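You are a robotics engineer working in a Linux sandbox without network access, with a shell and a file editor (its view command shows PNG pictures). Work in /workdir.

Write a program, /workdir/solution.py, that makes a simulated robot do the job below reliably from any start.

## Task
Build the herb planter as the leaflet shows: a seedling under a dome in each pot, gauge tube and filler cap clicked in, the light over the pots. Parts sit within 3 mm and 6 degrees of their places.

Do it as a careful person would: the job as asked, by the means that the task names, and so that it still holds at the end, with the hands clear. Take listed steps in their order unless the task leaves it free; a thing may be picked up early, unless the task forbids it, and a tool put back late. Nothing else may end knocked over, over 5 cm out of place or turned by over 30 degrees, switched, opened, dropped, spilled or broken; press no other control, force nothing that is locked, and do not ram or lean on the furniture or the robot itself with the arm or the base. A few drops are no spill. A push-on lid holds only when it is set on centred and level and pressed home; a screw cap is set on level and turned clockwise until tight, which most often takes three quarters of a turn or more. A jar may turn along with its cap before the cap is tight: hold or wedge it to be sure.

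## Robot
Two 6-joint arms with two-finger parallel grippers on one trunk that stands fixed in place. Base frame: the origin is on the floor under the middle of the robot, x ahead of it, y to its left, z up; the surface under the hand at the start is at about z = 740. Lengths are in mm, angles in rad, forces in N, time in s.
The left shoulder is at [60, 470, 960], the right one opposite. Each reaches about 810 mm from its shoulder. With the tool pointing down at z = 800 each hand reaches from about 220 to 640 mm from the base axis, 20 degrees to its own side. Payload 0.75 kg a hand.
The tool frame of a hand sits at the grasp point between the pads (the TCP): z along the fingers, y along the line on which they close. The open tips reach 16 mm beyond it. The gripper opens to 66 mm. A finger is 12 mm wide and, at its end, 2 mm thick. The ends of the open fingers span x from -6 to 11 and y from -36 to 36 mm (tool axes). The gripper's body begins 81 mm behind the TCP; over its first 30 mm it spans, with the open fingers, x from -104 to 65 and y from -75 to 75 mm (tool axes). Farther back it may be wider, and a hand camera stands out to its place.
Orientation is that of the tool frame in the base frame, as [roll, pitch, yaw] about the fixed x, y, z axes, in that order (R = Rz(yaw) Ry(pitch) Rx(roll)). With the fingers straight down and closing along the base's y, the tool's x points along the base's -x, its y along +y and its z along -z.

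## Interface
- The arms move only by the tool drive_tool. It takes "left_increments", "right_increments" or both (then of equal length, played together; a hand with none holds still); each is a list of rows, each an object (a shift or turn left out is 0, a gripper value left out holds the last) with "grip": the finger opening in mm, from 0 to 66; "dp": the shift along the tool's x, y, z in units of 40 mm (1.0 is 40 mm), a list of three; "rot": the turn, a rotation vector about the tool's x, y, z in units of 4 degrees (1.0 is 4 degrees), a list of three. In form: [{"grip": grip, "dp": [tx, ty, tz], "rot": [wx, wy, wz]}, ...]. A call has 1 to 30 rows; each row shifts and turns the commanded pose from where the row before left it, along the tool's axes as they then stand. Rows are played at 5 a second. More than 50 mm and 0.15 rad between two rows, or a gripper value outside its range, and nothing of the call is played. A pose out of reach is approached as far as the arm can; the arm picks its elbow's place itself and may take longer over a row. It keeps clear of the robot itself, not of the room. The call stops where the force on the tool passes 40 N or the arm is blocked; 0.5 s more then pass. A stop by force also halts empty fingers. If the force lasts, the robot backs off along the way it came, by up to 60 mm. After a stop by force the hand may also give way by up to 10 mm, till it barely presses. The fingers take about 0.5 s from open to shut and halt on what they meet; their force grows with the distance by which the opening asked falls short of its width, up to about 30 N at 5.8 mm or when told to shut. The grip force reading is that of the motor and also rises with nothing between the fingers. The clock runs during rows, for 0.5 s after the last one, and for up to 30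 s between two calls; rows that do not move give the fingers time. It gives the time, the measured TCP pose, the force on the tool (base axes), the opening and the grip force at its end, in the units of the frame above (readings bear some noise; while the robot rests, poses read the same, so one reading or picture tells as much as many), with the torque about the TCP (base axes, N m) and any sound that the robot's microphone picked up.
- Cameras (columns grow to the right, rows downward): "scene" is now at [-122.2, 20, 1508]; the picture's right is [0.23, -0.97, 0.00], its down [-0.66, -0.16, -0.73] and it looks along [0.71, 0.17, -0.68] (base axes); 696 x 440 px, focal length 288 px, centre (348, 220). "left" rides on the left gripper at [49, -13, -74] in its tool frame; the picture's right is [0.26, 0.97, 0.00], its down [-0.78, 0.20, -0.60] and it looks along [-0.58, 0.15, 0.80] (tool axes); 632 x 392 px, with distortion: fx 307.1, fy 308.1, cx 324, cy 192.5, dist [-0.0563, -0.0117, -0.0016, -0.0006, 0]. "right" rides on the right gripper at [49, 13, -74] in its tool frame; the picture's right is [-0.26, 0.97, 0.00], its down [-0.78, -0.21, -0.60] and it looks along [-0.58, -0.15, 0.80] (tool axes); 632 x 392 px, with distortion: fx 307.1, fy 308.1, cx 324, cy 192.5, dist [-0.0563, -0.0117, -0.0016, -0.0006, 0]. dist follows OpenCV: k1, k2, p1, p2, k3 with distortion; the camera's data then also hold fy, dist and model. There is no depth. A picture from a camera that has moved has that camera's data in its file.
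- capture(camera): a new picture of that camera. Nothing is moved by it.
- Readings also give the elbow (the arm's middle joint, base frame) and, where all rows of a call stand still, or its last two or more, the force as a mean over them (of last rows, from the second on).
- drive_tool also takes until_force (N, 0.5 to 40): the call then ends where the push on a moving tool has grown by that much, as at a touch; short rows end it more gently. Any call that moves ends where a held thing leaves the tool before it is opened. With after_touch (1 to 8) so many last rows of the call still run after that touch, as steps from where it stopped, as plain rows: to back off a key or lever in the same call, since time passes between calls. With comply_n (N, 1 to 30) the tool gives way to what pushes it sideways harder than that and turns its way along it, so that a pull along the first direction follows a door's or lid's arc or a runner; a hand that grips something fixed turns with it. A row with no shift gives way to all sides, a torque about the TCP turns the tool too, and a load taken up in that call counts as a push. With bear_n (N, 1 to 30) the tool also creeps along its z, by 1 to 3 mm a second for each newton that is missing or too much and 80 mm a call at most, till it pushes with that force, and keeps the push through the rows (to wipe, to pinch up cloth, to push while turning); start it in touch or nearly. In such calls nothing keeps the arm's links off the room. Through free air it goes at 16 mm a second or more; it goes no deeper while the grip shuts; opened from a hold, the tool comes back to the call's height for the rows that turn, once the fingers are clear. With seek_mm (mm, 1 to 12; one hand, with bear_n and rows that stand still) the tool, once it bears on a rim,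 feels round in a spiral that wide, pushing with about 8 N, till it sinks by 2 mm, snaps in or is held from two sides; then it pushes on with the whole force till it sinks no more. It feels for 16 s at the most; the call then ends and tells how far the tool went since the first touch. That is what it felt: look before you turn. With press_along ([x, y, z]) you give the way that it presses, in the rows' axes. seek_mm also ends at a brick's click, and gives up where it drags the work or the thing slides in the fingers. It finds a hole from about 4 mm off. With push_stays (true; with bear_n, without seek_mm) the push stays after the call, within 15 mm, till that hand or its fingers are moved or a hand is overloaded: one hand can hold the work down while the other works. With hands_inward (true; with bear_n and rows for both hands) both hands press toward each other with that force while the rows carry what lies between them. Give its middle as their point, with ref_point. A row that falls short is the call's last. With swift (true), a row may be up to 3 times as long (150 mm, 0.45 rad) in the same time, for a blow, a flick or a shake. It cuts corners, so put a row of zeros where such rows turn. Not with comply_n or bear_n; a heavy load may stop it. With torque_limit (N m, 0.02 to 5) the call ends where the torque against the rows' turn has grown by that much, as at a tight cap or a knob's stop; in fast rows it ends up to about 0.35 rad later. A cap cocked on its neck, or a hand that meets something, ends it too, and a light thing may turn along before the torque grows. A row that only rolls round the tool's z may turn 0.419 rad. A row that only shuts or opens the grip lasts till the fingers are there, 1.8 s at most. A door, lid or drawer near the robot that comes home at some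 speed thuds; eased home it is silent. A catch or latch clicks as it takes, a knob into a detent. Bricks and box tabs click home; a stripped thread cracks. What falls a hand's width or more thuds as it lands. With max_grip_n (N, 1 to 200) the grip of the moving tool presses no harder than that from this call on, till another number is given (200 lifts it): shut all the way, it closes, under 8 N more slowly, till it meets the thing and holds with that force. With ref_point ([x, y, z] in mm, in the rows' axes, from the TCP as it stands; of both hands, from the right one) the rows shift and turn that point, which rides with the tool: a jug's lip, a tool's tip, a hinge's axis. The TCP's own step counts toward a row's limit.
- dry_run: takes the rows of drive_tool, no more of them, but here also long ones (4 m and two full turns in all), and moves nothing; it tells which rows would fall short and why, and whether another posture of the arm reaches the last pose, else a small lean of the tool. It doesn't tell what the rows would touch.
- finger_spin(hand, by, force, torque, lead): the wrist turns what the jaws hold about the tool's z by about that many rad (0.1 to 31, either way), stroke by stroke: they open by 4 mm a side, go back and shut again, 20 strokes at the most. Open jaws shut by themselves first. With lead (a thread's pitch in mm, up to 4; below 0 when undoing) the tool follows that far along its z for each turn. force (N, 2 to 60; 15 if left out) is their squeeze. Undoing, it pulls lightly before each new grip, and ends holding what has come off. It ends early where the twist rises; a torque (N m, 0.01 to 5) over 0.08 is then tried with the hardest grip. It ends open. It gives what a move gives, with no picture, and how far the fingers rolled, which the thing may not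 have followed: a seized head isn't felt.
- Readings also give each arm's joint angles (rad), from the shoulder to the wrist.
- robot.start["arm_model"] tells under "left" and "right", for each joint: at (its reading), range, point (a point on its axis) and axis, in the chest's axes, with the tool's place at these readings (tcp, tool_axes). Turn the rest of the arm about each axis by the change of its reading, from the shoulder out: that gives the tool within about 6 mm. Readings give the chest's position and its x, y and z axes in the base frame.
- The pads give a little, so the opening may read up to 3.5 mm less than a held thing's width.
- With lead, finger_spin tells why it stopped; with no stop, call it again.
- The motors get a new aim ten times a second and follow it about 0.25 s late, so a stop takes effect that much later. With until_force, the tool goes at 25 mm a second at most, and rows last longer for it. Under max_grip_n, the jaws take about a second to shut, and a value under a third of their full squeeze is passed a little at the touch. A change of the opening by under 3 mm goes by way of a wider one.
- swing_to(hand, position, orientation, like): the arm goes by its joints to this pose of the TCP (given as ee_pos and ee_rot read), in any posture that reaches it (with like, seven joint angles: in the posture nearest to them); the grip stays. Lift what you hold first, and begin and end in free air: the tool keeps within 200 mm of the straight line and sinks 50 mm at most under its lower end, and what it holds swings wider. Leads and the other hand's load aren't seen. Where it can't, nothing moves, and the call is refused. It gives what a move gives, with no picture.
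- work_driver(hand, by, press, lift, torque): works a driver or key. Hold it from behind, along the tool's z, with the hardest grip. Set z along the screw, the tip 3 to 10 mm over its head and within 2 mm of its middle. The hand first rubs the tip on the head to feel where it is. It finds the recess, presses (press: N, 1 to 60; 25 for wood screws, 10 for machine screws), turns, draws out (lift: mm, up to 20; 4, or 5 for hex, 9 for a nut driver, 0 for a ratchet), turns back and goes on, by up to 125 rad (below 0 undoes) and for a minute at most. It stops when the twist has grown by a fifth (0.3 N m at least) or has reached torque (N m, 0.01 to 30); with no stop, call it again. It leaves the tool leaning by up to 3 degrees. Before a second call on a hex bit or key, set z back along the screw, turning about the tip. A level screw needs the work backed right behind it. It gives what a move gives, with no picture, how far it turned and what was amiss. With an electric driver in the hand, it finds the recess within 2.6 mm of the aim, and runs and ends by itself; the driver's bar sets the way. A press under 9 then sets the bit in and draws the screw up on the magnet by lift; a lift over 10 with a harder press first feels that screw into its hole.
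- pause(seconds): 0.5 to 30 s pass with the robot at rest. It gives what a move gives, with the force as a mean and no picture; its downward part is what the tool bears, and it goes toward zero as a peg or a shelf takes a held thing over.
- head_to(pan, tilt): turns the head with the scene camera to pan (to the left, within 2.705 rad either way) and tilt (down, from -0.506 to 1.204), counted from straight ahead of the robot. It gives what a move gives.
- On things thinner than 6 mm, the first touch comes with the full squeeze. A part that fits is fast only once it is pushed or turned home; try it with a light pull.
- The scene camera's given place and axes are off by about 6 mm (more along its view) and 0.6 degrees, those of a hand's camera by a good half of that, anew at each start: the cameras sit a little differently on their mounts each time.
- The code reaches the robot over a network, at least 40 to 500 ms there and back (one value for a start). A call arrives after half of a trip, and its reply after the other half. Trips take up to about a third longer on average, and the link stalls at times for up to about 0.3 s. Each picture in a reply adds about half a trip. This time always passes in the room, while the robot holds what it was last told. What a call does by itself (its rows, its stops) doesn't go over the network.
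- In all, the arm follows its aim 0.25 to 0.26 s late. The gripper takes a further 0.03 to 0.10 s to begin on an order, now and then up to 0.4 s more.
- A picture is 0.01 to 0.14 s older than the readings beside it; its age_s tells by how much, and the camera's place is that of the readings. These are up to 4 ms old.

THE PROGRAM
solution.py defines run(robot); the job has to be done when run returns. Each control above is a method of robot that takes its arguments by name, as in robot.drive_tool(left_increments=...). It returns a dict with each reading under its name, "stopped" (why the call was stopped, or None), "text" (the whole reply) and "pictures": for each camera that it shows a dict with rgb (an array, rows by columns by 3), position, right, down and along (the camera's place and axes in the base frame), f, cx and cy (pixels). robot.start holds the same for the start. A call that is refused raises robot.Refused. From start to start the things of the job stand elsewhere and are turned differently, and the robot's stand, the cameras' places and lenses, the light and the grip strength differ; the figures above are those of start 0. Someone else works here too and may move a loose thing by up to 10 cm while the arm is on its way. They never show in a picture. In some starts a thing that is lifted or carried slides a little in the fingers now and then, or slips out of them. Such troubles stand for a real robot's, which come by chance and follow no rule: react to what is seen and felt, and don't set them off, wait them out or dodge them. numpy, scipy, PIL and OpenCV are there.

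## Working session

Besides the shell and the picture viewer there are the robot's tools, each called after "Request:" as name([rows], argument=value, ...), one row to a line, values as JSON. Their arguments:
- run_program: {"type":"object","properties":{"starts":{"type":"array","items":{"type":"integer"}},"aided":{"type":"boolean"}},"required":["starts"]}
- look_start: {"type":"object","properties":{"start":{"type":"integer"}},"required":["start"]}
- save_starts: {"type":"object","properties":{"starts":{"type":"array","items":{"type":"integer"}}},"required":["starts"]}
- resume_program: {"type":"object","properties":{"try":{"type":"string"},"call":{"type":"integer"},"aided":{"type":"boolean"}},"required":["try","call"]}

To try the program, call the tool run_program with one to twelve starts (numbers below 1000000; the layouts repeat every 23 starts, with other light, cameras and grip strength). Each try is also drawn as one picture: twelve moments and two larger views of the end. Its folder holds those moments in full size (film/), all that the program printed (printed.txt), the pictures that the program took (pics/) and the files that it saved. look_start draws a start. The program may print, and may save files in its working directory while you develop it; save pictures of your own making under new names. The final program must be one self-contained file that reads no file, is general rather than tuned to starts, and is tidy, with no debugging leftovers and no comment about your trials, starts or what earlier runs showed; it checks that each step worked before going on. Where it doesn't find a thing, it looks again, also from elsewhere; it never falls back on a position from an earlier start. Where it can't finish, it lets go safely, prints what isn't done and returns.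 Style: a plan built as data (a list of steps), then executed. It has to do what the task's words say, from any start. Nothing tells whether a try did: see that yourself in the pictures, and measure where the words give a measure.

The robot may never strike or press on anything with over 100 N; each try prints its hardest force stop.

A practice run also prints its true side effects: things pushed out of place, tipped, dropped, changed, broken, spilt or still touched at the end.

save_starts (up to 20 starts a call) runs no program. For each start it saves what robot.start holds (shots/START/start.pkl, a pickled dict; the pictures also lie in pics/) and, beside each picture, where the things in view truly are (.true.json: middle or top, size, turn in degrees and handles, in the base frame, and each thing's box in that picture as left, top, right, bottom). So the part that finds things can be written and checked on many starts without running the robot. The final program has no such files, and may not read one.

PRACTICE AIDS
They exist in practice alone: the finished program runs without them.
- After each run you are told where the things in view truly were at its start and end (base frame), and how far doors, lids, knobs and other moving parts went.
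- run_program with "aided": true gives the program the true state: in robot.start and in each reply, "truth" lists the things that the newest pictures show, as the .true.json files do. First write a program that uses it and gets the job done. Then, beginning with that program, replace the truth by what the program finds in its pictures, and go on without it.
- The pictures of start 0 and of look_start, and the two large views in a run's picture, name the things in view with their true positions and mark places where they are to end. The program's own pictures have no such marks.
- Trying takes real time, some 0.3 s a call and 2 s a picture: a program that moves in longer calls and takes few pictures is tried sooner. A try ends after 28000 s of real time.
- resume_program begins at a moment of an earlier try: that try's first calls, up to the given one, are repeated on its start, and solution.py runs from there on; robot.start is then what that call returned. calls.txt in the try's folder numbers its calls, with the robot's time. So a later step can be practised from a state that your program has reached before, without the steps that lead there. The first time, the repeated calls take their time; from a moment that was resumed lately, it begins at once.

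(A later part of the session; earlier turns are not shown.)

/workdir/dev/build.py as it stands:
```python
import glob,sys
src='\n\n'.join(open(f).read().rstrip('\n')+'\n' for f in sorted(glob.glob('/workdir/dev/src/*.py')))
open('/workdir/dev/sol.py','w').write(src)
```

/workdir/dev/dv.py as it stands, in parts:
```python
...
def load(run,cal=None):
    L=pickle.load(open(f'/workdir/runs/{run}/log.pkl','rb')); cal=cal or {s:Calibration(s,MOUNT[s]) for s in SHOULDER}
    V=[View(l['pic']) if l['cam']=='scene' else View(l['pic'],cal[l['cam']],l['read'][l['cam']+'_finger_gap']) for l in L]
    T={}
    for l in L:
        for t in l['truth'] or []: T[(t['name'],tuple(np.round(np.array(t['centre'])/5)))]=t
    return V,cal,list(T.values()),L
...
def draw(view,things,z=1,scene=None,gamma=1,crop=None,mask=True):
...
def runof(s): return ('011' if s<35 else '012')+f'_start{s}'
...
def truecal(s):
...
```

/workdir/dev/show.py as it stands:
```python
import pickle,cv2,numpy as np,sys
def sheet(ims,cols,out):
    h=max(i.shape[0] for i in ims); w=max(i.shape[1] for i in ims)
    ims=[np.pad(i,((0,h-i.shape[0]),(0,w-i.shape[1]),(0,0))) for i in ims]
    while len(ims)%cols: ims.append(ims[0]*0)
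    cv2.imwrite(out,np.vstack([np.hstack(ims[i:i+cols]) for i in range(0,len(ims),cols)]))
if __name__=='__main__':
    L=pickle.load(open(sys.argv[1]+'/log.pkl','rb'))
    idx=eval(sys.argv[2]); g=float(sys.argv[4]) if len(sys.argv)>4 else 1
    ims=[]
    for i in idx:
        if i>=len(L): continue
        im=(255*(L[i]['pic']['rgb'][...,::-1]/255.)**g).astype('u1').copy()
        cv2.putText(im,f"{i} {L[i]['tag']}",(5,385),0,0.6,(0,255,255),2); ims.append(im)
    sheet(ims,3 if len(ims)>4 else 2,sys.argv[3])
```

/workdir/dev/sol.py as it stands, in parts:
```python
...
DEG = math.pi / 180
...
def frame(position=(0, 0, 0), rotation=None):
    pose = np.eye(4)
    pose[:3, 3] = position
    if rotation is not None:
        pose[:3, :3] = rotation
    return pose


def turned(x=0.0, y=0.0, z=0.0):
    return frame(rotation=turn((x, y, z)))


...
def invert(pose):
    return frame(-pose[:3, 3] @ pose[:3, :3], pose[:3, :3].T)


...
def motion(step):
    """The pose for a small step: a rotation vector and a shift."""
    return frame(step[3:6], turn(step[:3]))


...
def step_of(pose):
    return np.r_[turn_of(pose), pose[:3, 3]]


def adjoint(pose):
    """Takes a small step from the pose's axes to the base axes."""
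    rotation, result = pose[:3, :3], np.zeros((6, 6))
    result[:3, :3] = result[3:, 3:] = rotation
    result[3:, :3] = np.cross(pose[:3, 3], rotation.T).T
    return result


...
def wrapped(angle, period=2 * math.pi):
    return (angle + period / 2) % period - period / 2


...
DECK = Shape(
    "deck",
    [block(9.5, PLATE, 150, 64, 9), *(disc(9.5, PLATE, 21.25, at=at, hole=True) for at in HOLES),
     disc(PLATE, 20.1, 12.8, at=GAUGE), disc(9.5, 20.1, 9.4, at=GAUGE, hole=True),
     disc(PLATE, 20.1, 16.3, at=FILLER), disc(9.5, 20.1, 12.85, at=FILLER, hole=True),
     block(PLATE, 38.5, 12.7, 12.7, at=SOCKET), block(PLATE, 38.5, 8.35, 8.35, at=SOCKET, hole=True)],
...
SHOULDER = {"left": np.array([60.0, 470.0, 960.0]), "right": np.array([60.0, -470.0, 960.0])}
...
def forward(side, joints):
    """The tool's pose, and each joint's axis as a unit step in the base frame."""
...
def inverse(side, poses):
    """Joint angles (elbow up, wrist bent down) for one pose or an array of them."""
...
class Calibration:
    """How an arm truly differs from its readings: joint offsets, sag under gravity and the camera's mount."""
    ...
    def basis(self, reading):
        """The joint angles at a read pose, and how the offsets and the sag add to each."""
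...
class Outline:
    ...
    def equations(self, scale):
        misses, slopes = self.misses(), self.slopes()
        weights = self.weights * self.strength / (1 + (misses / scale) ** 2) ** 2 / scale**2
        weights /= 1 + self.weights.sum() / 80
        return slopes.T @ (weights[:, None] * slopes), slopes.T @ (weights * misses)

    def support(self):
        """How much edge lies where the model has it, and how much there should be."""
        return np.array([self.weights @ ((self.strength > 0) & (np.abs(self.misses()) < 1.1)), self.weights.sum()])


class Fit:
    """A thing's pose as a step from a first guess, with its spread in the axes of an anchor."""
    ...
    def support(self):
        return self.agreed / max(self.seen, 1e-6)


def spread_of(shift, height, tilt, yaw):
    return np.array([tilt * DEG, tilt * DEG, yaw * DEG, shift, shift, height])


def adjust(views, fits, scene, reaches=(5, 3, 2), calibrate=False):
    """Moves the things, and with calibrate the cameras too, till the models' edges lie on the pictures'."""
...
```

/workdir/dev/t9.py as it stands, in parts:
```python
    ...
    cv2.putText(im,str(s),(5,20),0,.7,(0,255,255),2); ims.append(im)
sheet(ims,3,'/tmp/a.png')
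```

```bash
cd /workdir/dev; cat > t11.py <<'E'
from dv import *
for s in (45,44,27,24,35,34,39,25):
    V,S,sup=truecal(s)
    print(s)
    for side in ('right','left'):
        vs=[v for v in V if v.calibration and v.calibration.side==side]; c=vs[0].calibration
        print('  ',side,c.values[:12]/DEG,c.values[12:],step_of(invert(c.given_mount)@c.seen_mount)/np.repeat((DEG,1),3),'slack rms',np.sqrt(np.mean([v.slack**2 for v in vs],0))/np.repeat((DEG,1),3))
V,S,sup=truecal(45)
sheet([draw(V[i],S,1,gamma=.8) for i in (1,2,3,4,6,7,8,9,10)],3,'/tmp/a.png')
E
python t11.py
```

```text
45
   right [ 0.83 -1.41  2.61 -1.06 -4.64  2.92  0.42 -0.02  0.06  0.09  0.14  0.04] [ 0.3  -0.41 -0.24] [-0.19 -0.13  0.38 -1.06  1.03  1.63] slack rms [0.05 0.06 0.04 0.32 0.35 0.27]
   left [-0.68 -0.63  0.87  2.77 -1.76  0.02  0.33 -0.27 -0.42 -0.2  -0.07 -0.08] [0.1  0.18 0.06] [-0.01  0.09 -0.4   0.11  1.1  -1.49] slack rms [0.09 0.1  0.04 0.43 0.45 0.23]
44
   right [-1.46  1.08 -1.95  3.19  3.74  0.66 -0.56  0.39 -0.11  0.05 -0.12 -0.02] [-0.23  0.22  0.05] [ 0.15 -0.02  0.15  0.32  0.87 -7.27] slack rms [0.05 0.08 0.04 0.41 0.3  0.26]
   left [-1.24  0.29 -0.54  2.5   1.48  0.4   0.08  0.08  0.1   0.04 -0.01 -0.01] [ 0.01 -0.04 -0.05] [ 0.03  0.11 -0.16  2.38  2.54 -8.47] slack rms [0.03 0.07 0.04 0.38 0.14 0.08]
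27
   right [ 0.68 -0.96  1.79 -0.99 -3.12 -1.89  0.26 -0.37 -0.06  0.18  0.08  0.04] [ 0.05 -0.33 -0.09] [-0.08 -0.14 -0.27  1.7   3.91 -1.08] slack rms [0.07 0.08 0.05 0.41 0.34 0.25]
   left [-0.    0.77 -1.23 -0.84  1.79  3.21 -0.29  0.1   0.11  0.21  0.04  0.07] [-0.2   0.27 -0.07] [ 0.11  0.03  0.13  1.07  1.14 -4.6 ] slack rms [0.07 0.06 0.05 0.31 0.45 0.26]
24
   right [-0.7  -0.51  1.05  2.3  -1.48 -0.64  0.31 -0.17  0.03 -0.01  0.12  0.02] [ 0.23 -0.44 -0.27] [ 0.12  0.16  0.18 -0.22  0.72 -3.06] slack rms [0.03 0.04 0.02 0.21 0.29 0.2 ]
   left [-1.06 -1.16  1.65  4.4  -2.81  3.63  0.42 -0.28 -0.29 -0.09 -0.22 -0.15] [-0.12  0.11  0.15] [ 0.09  0.11  0.11  4.99 -1.08 -2.38] slack rms [0.07 0.06 0.05 0.3  0.41 0.15]
35
   right [-0.26  0.69 -0.83 -0.08  1.41  0.21 -0.6   0.09  0.03  0.01 -0.08 -0.01] [-0.18  0.43  0.24] [-0.12 -0.04 -0.24 -1.4   1.31  6.65] slack rms [0.05 0.07 0.04 0.41 0.45 0.33]
   left [ 0.97  1.16 -1.62 -3.29  2.57  0.45 -0.03  0.16  0.62  0.11  0.14  0.14] [-0.14 -0.15 -0.16] [-0.12  0.11  0.25 -1.94 -0.84  3.84] slack rms [0.07 0.08 0.05 0.35 0.35 0.15]
34
   right [-1.16  0.31 -0.55  2.54  1.07 -0.79 -0.3   0.13  0.03  0.    0.07  0.16] [-0.38  0.43  0.24] [-0.05  0.09  0.16 -2.43  0.37 -0.25] slack rms [0.04 0.05 0.04 0.36 0.31 0.3 ]
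   left [ 1.56  0.04  0.34 -3.46 -1.29  3.76 -0.1  -0.32 -0.27  0.06 -0.14 -0.11] [-0.05 -0.18  0.06] [ 0.06 -0.08  0.14  0.12  1.64  0.45] slack rms [0.05 0.07 0.04 0.38 0.24 0.22]
39
   right [ 0.9   0.28  0.04 -2.34 -0.46 -0.91  0.06  0.02 -0.03 -0.1  -0.02 -0.15] [0.42 0.15 0.04] [-0.15  0.01 -0.06  2.39  0.77 -5.68] slack rms [0.03 0.04 0.03 0.23 0.24 0.25]
   left [ 0.36  0.22 -0.21 -1.04  0.05  1.05 -0.15 -0.19 -0.17  0.05  0.1   0.02] [0.17 0.15 0.34] [-0.08  0.27 -0.06  1.99  1.35  4.74] slack rms [0.02 0.03 0.03 0.18 0.19 0.14]
25
   right [ 0.14  0.82 -0.92 -0.97  1.44  2.23 -0.29  0.04  0.02 -0.04 -0.01 -0.03] [0.13 0.35 0.26] [-0.14  0.11  0.11  3.46  1.88 -1.18] slack rms [0.04 0.05 0.04 0.32 0.31 0.19]
   left [ 1.59  0.98 -1.03 -4.8   0.99  0.52  0.05  0.21  0.12  0.07  0.07  0.17] [-0.42  0.08 -0.15] [-0.01  0.03 -0.08 -3.45 -0.44 -6.  ] slack rms [0.08 0.11 0.05 0.52 0.45 0.44]
```

View /tmp/a.png

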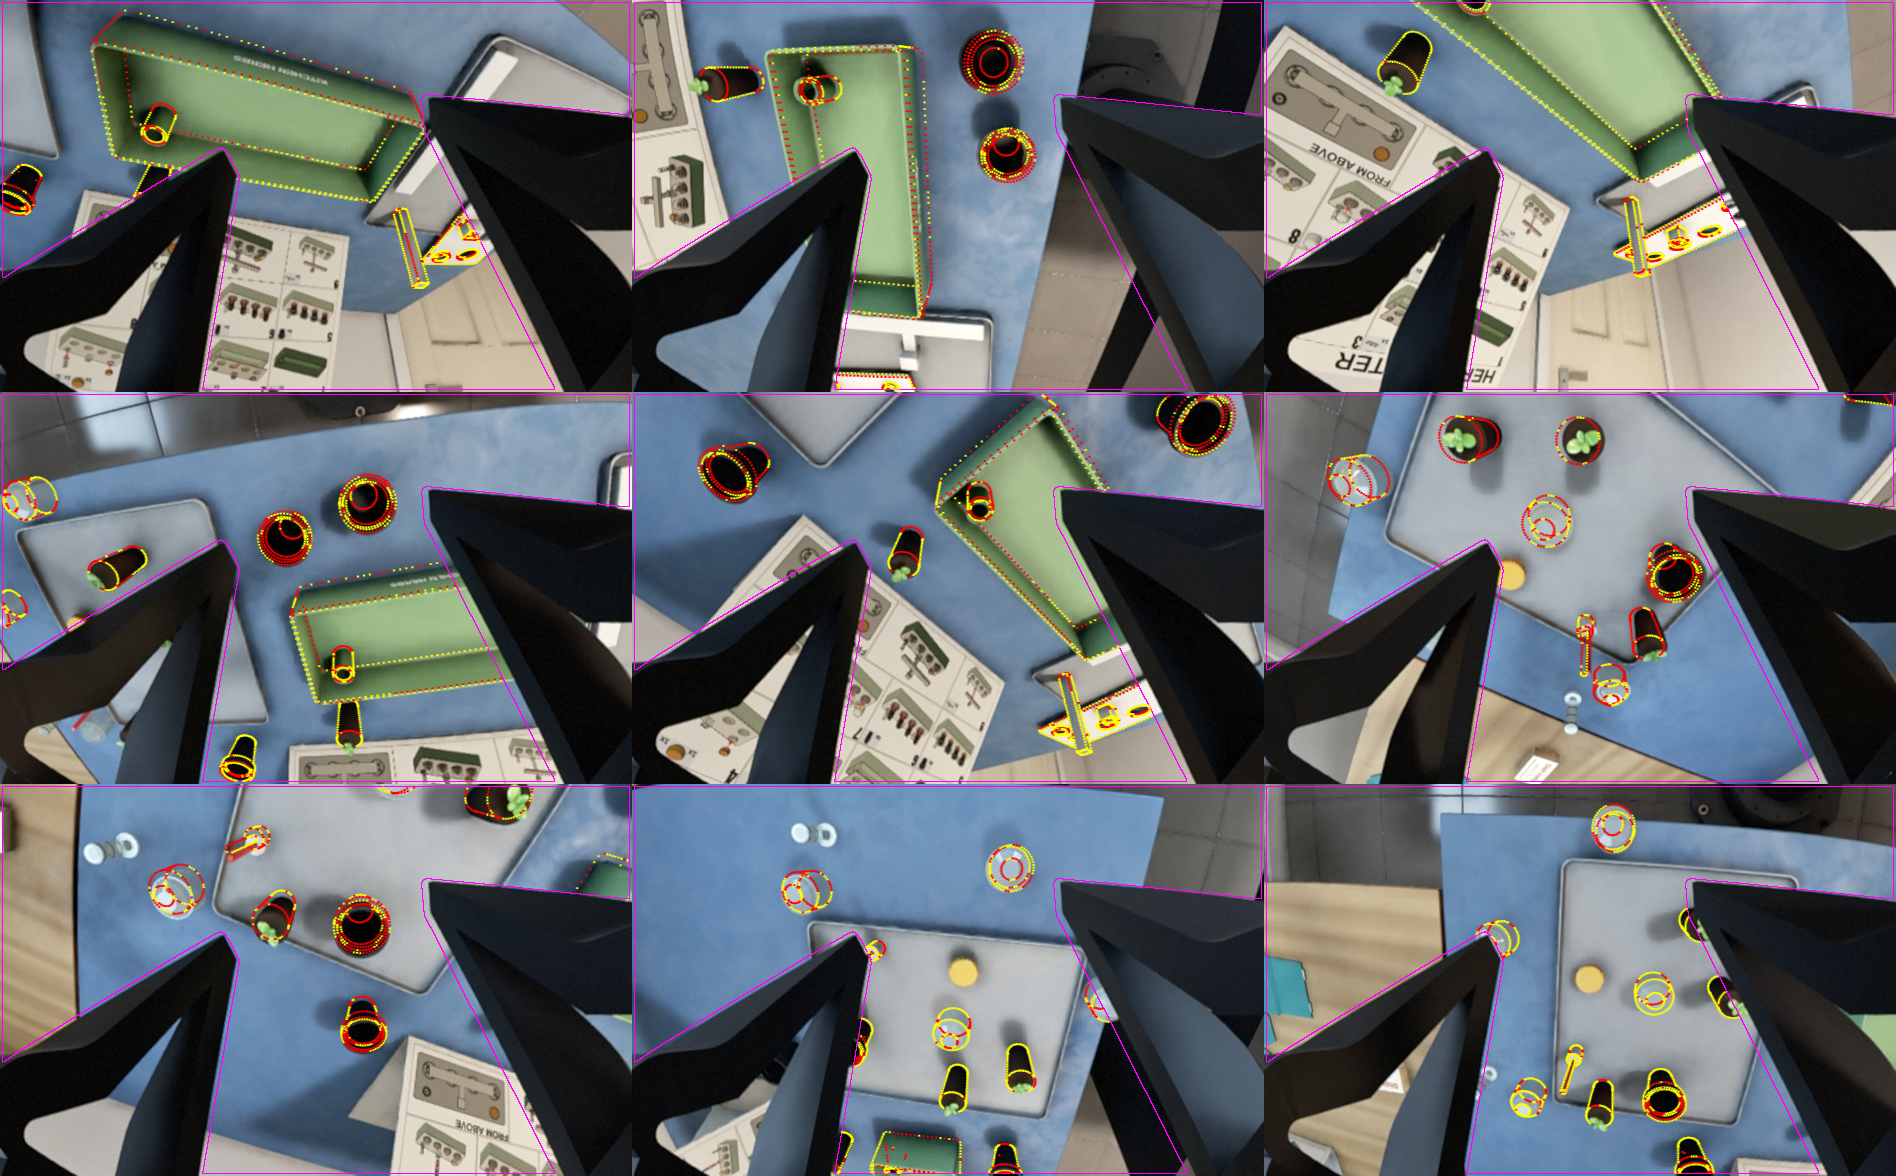

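```bash
cd /workdir/dev; cat > t12.py <<'E'
from dv import *
out={}
for s in range(23+int(sys.argv[1]),46,2):
    V,S,sup=truecal(s); L=load(runof(s))[3]
    F=[Fit(t,spread_of(.3,.3,2 if t.shape is DECK else .05,.3)) for t in S]
    for v in V[1:]: v.spread=np.repeat((1*DEG,4.),3)
    adjust(V,F,S,(12,9,7,5,4,3),True)
    O=adjust(V,F,S,(6,4,3,2,2),True)
    rec=[]
    for v,l in zip(V[1:],L[1:]):
        H=np.zeros((6,6)); su=np.zeros(2)
        for f,o in O:
            if o.view is v: H+=o.equations(.8)[0]; su+=o.support()
        A=adjoint(v.pose); side=v.calibration.side
        rec.append(dict(side=side,H=A.T@H@A,pose=v.pose,reading=v.reading,mount=v.calibration.seen_mount,sup=su,read=l['read']))
    out[s]=rec; print(s,np.array([r['sup'][0]/r['sup'][1] for r in rec]),flush=True)
pickle.dump(out,open(f'/tmp/free{sys.argv[1]}.pkl','wb'))
E
python t12.py 0 > /tmp/o0 & sleep 1; python t12.py 1 > /tmp/o1; wait; sort -n /tmp/o0 /tmp/o1
```

```text
23 [0.76 0.7  0.85 0.74 0.73 0.79 0.85 0.77 0.78 0.79 0.78 0.77 0.8  0.83 0.93 0.95 0.96 0.88]
24 [0.8  0.84 0.9  0.85 0.83 0.85 0.86 0.81 0.81 0.83 0.74 0.82 0.81 0.84 0.92 0.92 0.91 0.9 ]
25 [0.83 0.82 0.79 0.82 0.8  0.77 0.81 0.79 0.83 0.9  0.86 0.8  0.85 0.77 0.89 0.96 0.94 0.85]
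26 [0.82 0.83 0.81 0.84 0.82 0.8  0.79 0.87 0.83 0.86 0.78 0.69 0.75 0.79 0.89 0.96 0.94 0.87]
27 [0.81 0.82 0.84 0.77 0.76 0.76 0.74 0.73 0.77 0.79 0.83 0.81 0.85 0.92 0.95 0.95 0.93 0.88]
28 [0.89 0.86 0.76 0.85 0.82 0.79 0.82 0.77 0.78 0.75 0.8  0.78 0.79 0.8  0.84 0.89 0.86 0.75]
29 [0.71 0.72 0.79 0.71 0.72 0.75 0.81 0.71 0.69 0.79 0.81 0.73 0.84 0.84 0.92 0.94 0.94 0.9 ]
30 [0.82 0.78 0.81 0.81 0.83 0.83 0.85 0.85 0.83 0.87 0.83 0.77 0.77 0.86 0.87 0.95 0.95 0.87]
31 [0.78 0.84 0.81 0.87 0.77 0.81 0.8  0.74 0.74 0.72 0.84 0.77 0.82 0.89 0.88 0.92 0.88 0.85]
32 [0.82 0.8  0.84 0.86 0.85 0.79 0.86 0.76 0.79 0.81 0.79 0.83 0.87 0.82 0.9  0.95 0.92 0.92]
33 [0.78 0.78 0.84 0.72 0.73 0.81 0.83 0.8  0.75 0.78 0.84 0.78 0.82 0.8  0.93 0.95 0.94 0.86]
34 [0.81 0.81 0.82 0.84 0.75 0.77 0.76 0.81 0.8  0.82 0.87 0.85 0.85 0.83 0.9  0.92 0.91 0.83]
35 [0.84 0.86 0.88 0.84 0.86 0.83 0.91 0.85 0.85 0.9  0.9  0.82 0.87 0.8  0.9  0.96 0.93 0.87]
36 [0.75 0.8  0.82 0.8  0.8  0.8  0.88 0.87 0.86 0.81 0.78 0.75 0.75 0.81 0.89 0.95 0.92 0.85]
37 [0.78 0.78 0.78 0.8  0.8  0.77 0.88 0.8  0.81 0.92 0.89 0.87 0.84 0.86 0.86 0.92 0.91 0.8 ]
38 [0.78 0.75 0.71 0.74 0.71 0.7  0.75 0.76 0.76 0.7  0.88 0.75 0.79 0.8  0.89 0.94 0.9  0.76]
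39 [0.79 0.89 0.78 0.8  0.8  0.78 0.8  0.8  0.8  0.8  0.79 0.82 0.82 0.86 0.77 0.7  0.84 0.76]
40 [0.79 0.73 0.72 0.79 0.76 0.71 0.8  0.75 0.81 0.83 0.84 0.8  0.85 0.81 0.91 0.95 0.94 0.89]
41 [0.8  0.8  0.81 0.82 0.82 0.92 0.91 0.9  0.8  0.86 0.85 0.76 0.78 0.82 0.93 0.97 0.93 0.92]
42 [0.8  0.73 0.81 0.84 0.83 0.78 0.81 0.73 0.83 0.83 0.86 0.87 0.85 0.87 0.9  0.95 0.93 0.89]
43 [0.81 0.78 0.83 0.81 0.82 0.78 0.9  0.91 0.88 0.86 0.83 0.78 0.83 0.79 0.94 0.91 0.9  0.82]
44 [0.82 0.89 0.78 0.87 0.86 0.79 0.81 0.82 0.81 0.86 0.8  0.72 0.8  0.75 0.9  0.94 0.95 0.91]
45 [0.74 0.74 0.86 0.78 0.79 0.78 0.84 0.77 0.79 0.82 0.81 0.76 0.84 0.79 0.91 0.93 0.93 0.88]
```

```bash
cd /workdir/dev; cat > t13.py <<'E'
from dv import *
D={**pickle.load(open('/tmp/free0.pkl','rb')),**pickle.load(open('/tmp/free1.pkl','rb'))}
def deltas(s,side):
    R=[r for r in D[s] if r['side']==side]; out=[]
    for r in R:
        q=inverse(side,r['reading']); tool=r['pose']@invert(r['mount']); qt=inverse(side,tool)
        ax=forward(side,q)[1]; J=adjoint(invert(r['pose']))@ax; C=np.linalg.inv(J.T@r['H']@J)
        out.append((q,wrapped(qt-q),C))
    return out
if __name__=='__main__':
  for s,side in ((45,'right'),(44,'right'),(27,'right'),(24,'left'),(25,'left'),(39,'right')):
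    print(s,side)
    for q,d,C in deltas(s,side): print('  ',np.round(q/DEG).astype(int),d/DEG,np.sqrt(np.diag(C))/DEG)
E
python t13.py
```

```text
45 right
   [60 34 55 -4 81 20] [ 1.42 -1.18  2.5  -1.52 -4.57  3.77] [0.07 0.18 0.38 0.1  0.28 0.11]
   [ 55  32  58 -13  99 -56] [ 1.22 -1.39  2.63 -0.78 -4.27  3.57] [0.11 0.21 0.46 0.1  0.35 0.2 ]
   [ 43  34  56   7  77 -28] [ 0.93 -1.74  3.12 -1.   -4.71  3.05] [0.12 0.22 0.48 0.15 0.39 0.17]
   [ 52  32  57  10 102  43] [ 1.35 -1.37  2.75 -1.13 -4.77  3.36] [0.06 0.12 0.18 0.07 0.13 0.07]
   [49  0 97  6 91 39] [ 1.62 -1.    1.43 -0.98 -3.8   3.79] [0.13 0.15 0.2  0.08 0.15 0.16]
   [ 34  38  46   0  96 -35] [ 0.94 -2.82  5.23 -1.05 -5.86  3.13] [0.06 0.2  0.37 0.07 0.25 0.09]
   [20 23 75  9 88 59] [ 0.81 -1.89  3.2  -1.13 -4.7   2.91] [0.09 0.13 0.19 0.1  0.14 0.11]
   [ 13  35  54  -4 100 -27] [ 0.62 -3.13  5.64 -0.95 -6.1   2.98] [0.1  0.28 0.5  0.1  0.36 0.13]
   [  -2    2   99  -14   74 -109] [ 0.36 -1.98  2.64 -0.98 -3.99  2.63] [0.11 0.19 0.28 0.09 0.23 0.14]
   [ 14   8  89  -2 108  -6] [ 0.83 -1.66  2.46 -0.87 -4.05  3.06] [0.16 0.19 0.3  0.06 0.24 0.21]
44 right
   [60 34 55 -4 81 20] [-2.21  0.72 -1.11  3.48  3.37 -0.21] [0.06 0.14 0.27 0.07 0.21 0.08]
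   [ 55  32  58 -13  99 -56] [-2.2   1.24 -1.96  2.98  3.69 -0.39] [0.08 0.23 0.43 0.08 0.31 0.14]
   [ 43  34  55   7  78 -28] [-2.19  1.6  -2.56  3.66  4.13 -0.09] [0.08 0.16 0.28 0.12 0.21 0.13]
   [ 52  32  57  10 102  44] [-2.22  1.12 -1.65  3.12  3.82  0.01] [0.05 0.11 0.19 0.05 0.13 0.06]
   [49  0 97  6 92 39] [-2.64  1.15 -1.05  3.14  3.29 -0.46] [0.1  0.16 0.24 0.05 0.19 0.13]
   [ 35  38  46   0  96 -35] [-2.    2.19 -3.72  3.37  4.55  0.05] [0.06 0.19 0.34 0.06 0.22 0.07]
   [20 23 76  9 87 59] [-1.97  1.91 -2.72  3.43  4.04  0.27] [0.15 0.25 0.32 0.17 0.22 0.19]
   [ 14  35  55  -4 100 -27] [-1.55  2.37 -3.89  3.2   4.45  0.45] [0.08 0.29 0.48 0.08 0.35 0.09]
   [  -2    2  100  -14   74 -109] [-1.56  1.74 -1.86  3.47  3.03  0.48] [0.09 0.16 0.21 0.08 0.18 0.1 ]
   [ 14   8  89  -2 107  -7] [-1.79  1.6  -1.79  3.05  3.18  0.27] [0.12 0.19 0.29 0.05 0.23 0.15]
27 right
   [60 34 55 -4 82 20] [ 0.97 -0.59  0.79 -0.69 -2.13 -1.26] [0.16 0.33 0.76 0.23 0.59 0.21]
   [ 55  31  59 -12  99 -56] [ 1.19 -1.27  2.2  -0.87 -3.09 -0.94] [0.11 0.19 0.39 0.11 0.28 0.18]
   [ 43  35  54   6  77 -28] [ 1.07 -1.35  2.24 -1.19 -3.06 -1.28] [0.12 0.3  0.61 0.16 0.48 0.15]
   [ 52  33  57  10 102  43] [ 1.02 -1.17  2.15 -0.71 -3.16 -1.62] [0.1  0.18 0.33 0.12 0.24 0.09]
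   [49  0 96  6 92 39] [ 1.24 -0.52  0.72 -0.78 -2.23 -1.22] [0.11 0.15 0.22 0.07 0.19 0.14]
   [ 34  39  45   0  97 -36] [ 0.93 -2.12  3.87 -1.1  -3.87 -1.42] [0.06 0.25 0.49 0.05 0.33 0.08]
   [20 23 75  9 88 59] [ 0.44 -1.23  2.12 -0.63 -2.85 -2.3 ] [0.14 0.18 0.3  0.16 0.25 0.18]
   [ 14  35  54  -4 100 -27] [ 0.75 -1.73  3.34 -1.2  -3.59 -1.64] [0.15 0.23 0.41 0.16 0.3  0.16]
   [  -2    2   99  -14   74 -109] [ 0.63 -1.4   1.85 -1.36 -2.74 -1.64] [0.12 0.13 0.23 0.11 0.21 0.13]
   [ 14   8  89  -2 108  -7] [ 0.88 -0.76  1.32 -1.09 -2.37 -1.61] [0.19 0.21 0.31 0.08 0.26 0.23]
24 left
   [ 43  15  76  11 105  35] [-1.   -1.57  2.15  4.74 -3.34  3.63] [0.23 0.24 0.47 0.16 0.41 0.24]
   [ 55  34  54   7 100  46] [-0.68 -2.06  3.45  4.54 -4.24  3.9 ] [0.08 0.14 0.27 0.09 0.2  0.08]
   [ 46  24  74   4  74 -25] [-0.78 -1.63  2.57  4.48 -3.76  3.83] [0.08 0.09 0.18 0.09 0.17 0.12]
   [ 50  32  55 -24  97 -81] [-0.77 -1.91  3.24  4.57 -3.54  4.57] [0.08 0.18 0.36 0.08 0.25 0.14]
   [ 19  19  71  -4 115 -12] [-1.28 -1.68  2.46  4.59 -3.34  3.67] [0.17 0.48 0.75 0.07 0.53 0.26]
   [ -3  37  45  17 112  51] [-1.39 -2.47  4.39  3.92 -4.38  2.85] [0.21 0.48 0.82 0.19 0.49 0.3 ]
   [-1 17 84  8 94 29] [-1.34 -1.42  1.92  4.1  -3.15  3.48] [0.49 0.38 0.69 0.39 0.61 0.6 ]
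   [ 17   2 104  -4  76 103] [-0.91 -1.41  1.59  4.04 -2.76  3.88] [0.55 0.38 0.64 0.53 0.59 0.7 ]
25 left
   [ 43  15  76  12 105  35] [ 1.77  1.28 -1.37 -4.99  1.25  0.72] [0.1  0.13 0.2  0.05 0.16 0.11]
   [55 34 54  8 99 46] [ 1.59  1.64 -2.04 -5.06  1.67  0.45] [0.07 0.13 0.22 0.07 0.15 0.08]
   [ 46  24  74   4  74 -25] [ 1.71  1.18 -1.24 -5.15  1.08  0.72] [0.07 0.07 0.13 0.08 0.12 0.09]
   [ 50  33  55 -24  97 -81] [ 1.62  1.81 -2.47 -5.11  1.86 -0.27] [0.1  0.21 0.36 0.11 0.22 0.17]
   [ 20  19  71  -4 115 -12] [ 1.92  0.87 -1.08 -4.82  1.13  0.72] [0.15 0.36 0.56 0.07 0.39 0.22]
   [ -3  37  46  17 111  51] [ 1.91  1.38 -2.36 -4.65  1.71  1.1 ] [0.35 0.58 0.91 0.34 0.54 0.36]
   [-1 17 83  8 94 28] [ 2.06  0.65 -0.98 -4.8   1.12  1.03] [0.21 0.32 0.47 0.15 0.35 0.32]
   [ 17   2 104  -4  76 103] [ 2.01  0.92 -0.98 -5.04  1.23  0.93] [0.39 0.35 0.44 0.34 0.35 0.48]
39 right
   [59 35 54 -3 81 20] [ 1.    0.8  -0.86 -2.6   0.13 -0.92] [0.06 0.17 0.33 0.08 0.25 0.08]
   [ 54  31  59 -12  99 -57] [ 0.97  0.34  0.1  -2.46 -0.54 -0.94] [0.07 0.24 0.43 0.07 0.3  0.11]
   [ 42  34  55   7  77 -29] [ 1.03  0.76 -0.8  -2.62 -0.02 -0.79] [0.08 0.2  0.4  0.11 0.31 0.09]
   [ 52  32  58  10 102  43] [ 1.09  0.56 -0.37 -2.64 -0.28 -0.81] [0.05 0.13 0.22 0.06 0.15 0.07]
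   [49  0 97  6 91 39] [ 1.05  0.41 -0.13 -2.47 -0.41 -0.83] [0.16 0.16 0.25 0.11 0.21 0.18]
   [ 34  38  45   0  96 -36] [ 1.12  1.03 -1.56 -2.57  0.59 -0.77] [0.09 0.4  0.77 0.1  0.54 0.11]
   [20 23 75  9 88 59] [ 1.16  0.34 -0.16 -2.65 -0.38 -0.66] [0.15 0.16 0.25 0.16 0.21 0.16]
   [ 13  35  54  -3 100 -27] [ 1.14  0.08  0.08 -2.53 -0.43 -0.74] [0.15 0.24 0.42 0.17 0.3  0.17]
   [  -2    2   99  -13   74 -109] [ 1.02 -0.29  0.62 -2.28 -0.75 -0.89] [0.15 0.21 0.25 0.15 0.22 0.17]
   [ 14   8  89  -2 107  -7] [ 1.13 -0.05  0.52 -2.36 -0.88 -0.8 ] [0.18 0.14 0.23 0.08 0.2  0.22]
```

```bash
cd /workdir/dev; cat > t14.py <<'E'
from dv import *
from scipy.optimize import least_squares
D={**pickle.load(open('/tmp/free0.pkl','rb')),**pickle.load(open('/tmp/free1.pkl','rb'))}
def model(side,r,p,names):
    c=Calibration(side,r['mount']); q,B=c.basis(r['reading']); i=0; dq=np.zeros(6); pre=np.eye(4); post=np.eye(4); cam=np.eye(4)
    for n in names:
        k=SZ[n][0]; x=p[i:i+k]; i+=k
        if n=='off': dq=dq+x
        if n=='sag': dq=dq+B[:,6:]@x
        if n=='gain': dq=dq+x*(q-np.array([.5,.4,1.2,0,1.5,0]))
        if n=='bshift': pre=pre@frame(x)
        if n=='brot': pre=pre@frame(SHOULDER[side])@turned(*x,0)@frame(-SHOULDER[side])
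        if n=='tshift': post=post@frame(x)
        if n=='trot': post=post@turned(*x,0)
        if n=='cam': cam=motion(x)
    return pre@forward(side,q+dq)[0]@invert(forward(side,q)[0])@r['reading']@post@r['mount']@cam
SZ={'off':(6,3*DEG),'sag':(3,.4*DEG),'gain':(6,.02),'bshift':(3,10),'brot':(2,2*DEG),'tshift':(3,10),'trot':(2,3*DEG),'cam':(6,np.repeat((.15*DEG,.3),3))}
def fit(s,side,names):
    R=[r for r in D[s] if r['side']==side]; sp=np.concatenate([np.ones(SZ[n][0])*SZ[n][1] for n in names]); U=[np.linalg.cholesky(r['H']).T for r in R]
    def res(z): return np.concatenate([u@step_of(invert(r['pose'])@model(side,r,z*sp,names)) for r,u in zip(R,U)]+[z])
    o=least_squares(res,np.zeros(len(sp)),method='lm'); return 2*o.cost,o.x*sp
if __name__=='__main__':
  for names in (['off','cam'],['off','cam','sag'],['off','cam','bshift'],['off','cam','tshift'],['off','cam','brot'],['off','cam','trot'],['off','cam','gain'],['off','cam','bshift','sag'],['off','cam','bshift','tshift'],['off','cam','bshift','tshift','brot','trot','sag']):
    print(names,[round(fit(s,side,names)[0]) for s,side in ((45,'right'),(44,'right'),(27,'right'),(24,'left'),(25,'left'),(39,'right'),(35,'right'),(34,'right'),(30,'right'))],flush=True)
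E
python t14.py
```

```text
['off', 'cam'] [6367, 8501, 6222, 4811, 2367, 408, 1762, 824, 246]
['off', 'cam', 'sag'] [5515, 7663, 5679, 4108, 2354, 391, 1576, 742, 229]
['off', 'cam', 'bshift'] [105, 158, 181, 95, 355, 219, 147, 145, 210]
['off', 'cam', 'tshift'] [6261, 8439, 6173, 4755, 2284, 377, 1720, 807, 217]
['off', 'cam', 'brot'] [3361, 5168, 1804, 1539, 434, 186, 960, 598, 197]
['off', 'cam', 'trot'] [6301, 8482, 6197, 4768, 2310, 388, 1760, 814, 226]
['off', 'cam', 'gain'] [2070, 4999, 2364, 619, 596, 263, 640, 485, 184]
['off', 'cam', 'bshift', 'sag'] [80, 127, 178, 64, 320, 205, 136, 138, 186]
['off', 'cam', 'bshift', 'tshift'] [102, 155, 176, 89, 323, 205, 142, 137, 185]
['off', 'cam', 'bshift', 'tshift', 'brot', 'trot', 'sag'] [54, 110, 89, 59, 24, 67, 73, 65, 87]
```

```bash
cd /workdir/dev; cat > t15.py <<'E'
from t14 import *
SZ['bshift']=(3,25)
SZ['off']=(6,3*DEG)
C=((45,'right'),(44,'right'),(27,'right'),(24,'left'),(25,'left'),(39,'right'),(35,'right'),(34,'right'),(30,'right'))
for names in (['off','cam','bshift'],['off','cam','bshift','brot'],['off','cam','bshift','brot','sag'],['off','cam','bshift','brot','tshift'],['off','cam','bshift','brot','trot'],['off','cam','bshift','brot','gain']):
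    print(names,[round(fit(s,side,names)[0]) for s,side in C],flush=True)
for s in range(23,46):
  for side in ('right','left'):
    c,p=fit(s,side,['off','bshift','brot','sag','cam']); print(s,side[0],round(c),p[:6]/DEG,p[6:9].round(1),p[9:11]/DEG,p[11:14]/DEG)
E
python t15.py
```

```text
['off', 'cam', 'bshift'] [104, 157, 181, 94, 354, 219, 147, 145, 210]
['off', 'cam', 'bshift', 'brot'] [80, 126, 109, 77, 57, 79, 78, 70, 119]
['off', 'cam', 'bshift', 'brot', 'sag'] [60, 110, 104, 60, 32, 76, 74, 68, 102]
['off', 'cam', 'bshift', 'brot', 'tshift'] [78, 123, 98, 72, 40, 71, 76, 68, 105]
['off', 'cam', 'bshift', 'brot', 'trot'] [79, 126, 99, 75, 55, 75, 78, 68, 111]
['off', 'cam', 'bshift', 'brot', 'gain'] [40, 112, 69, 34, 30, 73, 57, 62, 77]
23 r 91 [ 0.37 -0.34 -0.05 -0.77 -1.1   1.16] [-3.6 -0.5 -0.1] [-0.11  0.41] [ 0.08 -0.18 -0.03]
23 l 32 [-1.01 -0.01  0.42  2.92 -0.57  1.54] [-0.8  1.2 -0.2] [-0.15 -0.31] [ 0.07 -0.34  0.19]
24 r 85 [-0.74  0.16  0.53  2.39 -1.39 -0.62] [-2.1 -1.9 -0.2] [ 0.15 -0.3 ] [ 0.22 -0.78  0.18]
24 l 60 [-1.36  0.35 -0.49  4.54 -2.36  3.47] [-9.4  3.  -0.6] [-0.03 -0.15] [ 0.21 -0.31 -0.06]
25 r 56 [ 0.21  0.35 -0.38 -0.87  1.47  2.39] [ 2.9  0.3 -1.5] [-0.03 -0.13] [-0.05 -0.3   0.05]
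25 l 32 [ 1.46  0.63  0.24 -4.45  0.43  0.32] [ 3.  -2.4  3.1] [ 0.38 -0.48] [-0.14 -0.46 -0.08]
26 r 67 [-0.04 -0.53 -0.17 -0.17  1.3   2.31] [ 3.3  0.8 -1.1] [-0.02  0.63] [-0.1  -0.36  0.1 ]
26 l 74 [-0.01  0.17  0.36  0.37 -3.02 -2.35] [-7.6  0.9  0. ] [ 0.05 -0.31] [ 0.37 -0.22 -0.1 ]
27 r 104 [ 0.42 -0.16 -0.32 -1.02 -1.98 -1.9 ] [-8.1 -0.5 -2. ] [0.03 0.36] [ 0.12 -0.27  0.09]
27 l 30 [ 0.18 -0.31  0.16 -0.92  1.33  3.29] [ 5.1 -1.8  2.5] [0.24 0.42] [-0.02 -0.01 -0.11]
28 r 55 [ 0.2  -0.4  -0.11 -0.72  1.25  2.36] [ 3.5  0.4 -1.2] [0.06 0.39] [-0.13  0.52 -0.18]
28 l 53 [ 0.09  0.05  0.05 -0.17  1.01  0.69] [3.3 1.5 1.3] [ 0.13 -0.  ] [-0.06 -0.21 -0.08]
29 r 82 [-0.14  0.39 -0.12  0.19  0.99  3.61] [ 3.1 -0.1  1.1] [-0.03 -0.14] [-0.11 -0.59  0.17]
29 l 35 [-0.42  0.16  0.13  1.4  -0.46 -5.13] [-1.4  1.1  1.3] [-0.02 -0.15] [ 0.05 -0.62  0.09]
30 r 102 [ 0.42  0.11  0.21 -1.38 -0.34  2.28] [-0.6  1.1 -1.7] [-0.11 -0.22] [ 0.12 -0.86  0.24]
30 l 32 [ 0.66 -0.62  0.12 -2.07 -1.3  -1.87] [-3.1 -2.7  0.2] [0.39 0.56] [ 0.29  0.   -0.16]
31 r 61 [-0.49  0.    0.22  1.44 -0.46 -0.71] [-0.4 -0.7  1.3] [0.04 0.12] [-0.03 -0.34  0.09]
31 l 30 [ 0.83 -0.22  0.14 -2.63 -0.06 -0.75] [ 0.2 -1.9  0.4] [0.24 0.21] [ 0.15 -0.4   0.12]
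32 r 57 [-1.53 -0.05  0.59  4.41 -0.51 -1.29] [ 1.1 -2.4 -2.3] [ 0.12 -0.49] [ 0.18 -0.22  0.05]
32 l 41 [-0.88 -0.09  0.05  2.77  0.53 -2.46] [2.2 1.7 0.1] [-0.06  0.06] [-0.05 -0.24  0.05]
33 r 102 [-1.03  0.26  0.28  3.24 -1.45  0.71] [-3.6 -2.7  0.2] [ 0.18 -0.29] [ 0.02 -0.22  0.  ]
33 l 25 [-0.31 -0.48  0.4   0.73  0.56 -2.65] [ 3.4 -1.1  0.8] [0.08 0.26] [-0.04 -0.2   0.  ]
34 r 68 [-0.8  -0.17  0.34  2.39  0.68 -0.42] [ 4.  -1.   1.1] [0.15 0.17] [ 0.06 -0.07 -0.01]
34 l 99 [ 1.21 -0.63 -0.25 -3.55 -0.81  3.37] [-3.6 -1.5 -6.6] [0.18 0.35] [ 0.17 -0.31  0.05]
35 r 74 [ 0.08 -0.06  0.04 -0.24  1.37  0.61] [ 4.7 -0.2 -1.9] [0.17 0.08] [-0.06 -0.27  0.07]
35 l 38 [ 0.99  0.91 -0.21 -2.9   1.78  0.43] [ 4.9 -0.7  1.8] [ 0.32 -0.58] [-0.12 -0.25 -0.04]
36 r 74 [ 0.82  0.44 -0.11 -2.47 -0.18  1.24] [-0.4  1.3 -0.7] [ 0.02 -0.17] [ 0.02 -0.24 -0.01]
36 l 50 [-0.69 -0.04  0.07  2.19 -0.29 -3.64] [-1.   1.2  0.4] [-0.01 -0.  ] [ 0.05 -0.16 -0.05]
37 r 112 [-2.01 -0.55 -0.04  5.94  1.54 -1.37] [ 4.2 -3.5 -2.9] [0.26 0.33] [ 0.09 -0.3  -0.  ]
37 l 73 [-0.73 -0.04  0.17  2.43 -0.6  -1.2 ] [-0.6  1.5 -0.7] [-0.08 -0.18] [ 0.19 -0.58  0.  ]
38 r 67 [ 0.6  -0.05  0.16 -2.08 -0.26 -0.14] [-0.2  1.6  0.7] [-0.22  0.05] [-0.04  0.01 -0.03]
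38 l 50 [ 1.66 -0.39  0.12 -5.02 -0.42  2.74] [-0.2 -4.  -0.7] [0.37 0.2 ] [ 0.24 -0.05 -0.03]
39 r 76 [ 0.78  0.08  0.42 -2.25 -0.56 -0.96] [0.5 1.7 0.4] [-0.25 -0.2 ] [ 0.08 -0.36  0.08]
39 l 93 [ 0.35 -0.26 -0.13 -1.23  0.14  1.04] [-0.1 -1.1 -2.2] [-0.05  0.27] [ 0.21  0.49 -0.27]
40 r 76 [ 0.51  0.27  0.1  -1.55 -0.88 -3.82] [-2.3  0.9 -1.2] [ 0.01 -0.24] [-0.05 -0.37  0.1 ]
40 l 38 [-0.18  0.03 -0.47  0.25  2.11 -1.03] [ 4.3 -0.5  1. ] [0.15 0.29] [-0.02 -0.1  -0.05]
41 r 66 [ 0.16  0.34 -0.   -0.29 -1.31  0.68] [-3.6 -0.4 -0.4] [ 0.12 -0.16] [ 0.07 -0.17 -0.01]
41 l 36 [ 0.1   0.28  0.15 -0.42 -0.79  0.03] [-1.8 -0.5  2.4] [ 0.09 -0.13] [ 0.09 -0.3   0.05]
42 r 81 [-1.13  0.01  0.01  3.47  0.73  2.38] [ 1.8 -2.4 -0.3] [0.13 0.01] [-0.03 -0.36  0.05]
42 l 24 [ 0.54 -0.36  0.24 -1.66  0.77 -0.95] [ 3.9 -1.1  1.6] [0.29 0.4 ] [ 0.12 -0.24 -0.12]
43 r 80 [-0.61 -0.23  0.02  1.73  1.02 -0.51] [ 3.5 -1.2 -0.6] [0.11 0.32] [ 0.05 -0.31  0.05]
43 l 45 [ 1.7   0.51 -0.44 -5.25 -0.1  -1.93] [-1.2 -4.  -0.7] [ 0.32 -0.36] [ 0.07 -0.34  0.11]
44 r 110 [-1.06  0.11  0.21  3.31  2.93  0.97] [10.3 -3.1 -1.4] [ 0.18 -0.15] [-0.03 -0.66  0.12]
44 l 27 [-0.89  0.21 -0.12  2.55  1.36  0.64] [3.3 1.7 1.3] [-0.06 -0.02] [ 0.18 -0.34  0.01]
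45 r 60 [ 0.21  0.16  0.18 -0.91 -3.52  2.42] [-10.6   0.2  -0.8] [-0.01 -0.17] [ 0.05  0.03 -0.18]
45 l 38 [-0.72 -0.15 -0.26  2.9  -1.66  0.22] [-5.6  2.9  0.5] [0.07 0.29] [ 0.19 -0.37 -0.05]
```

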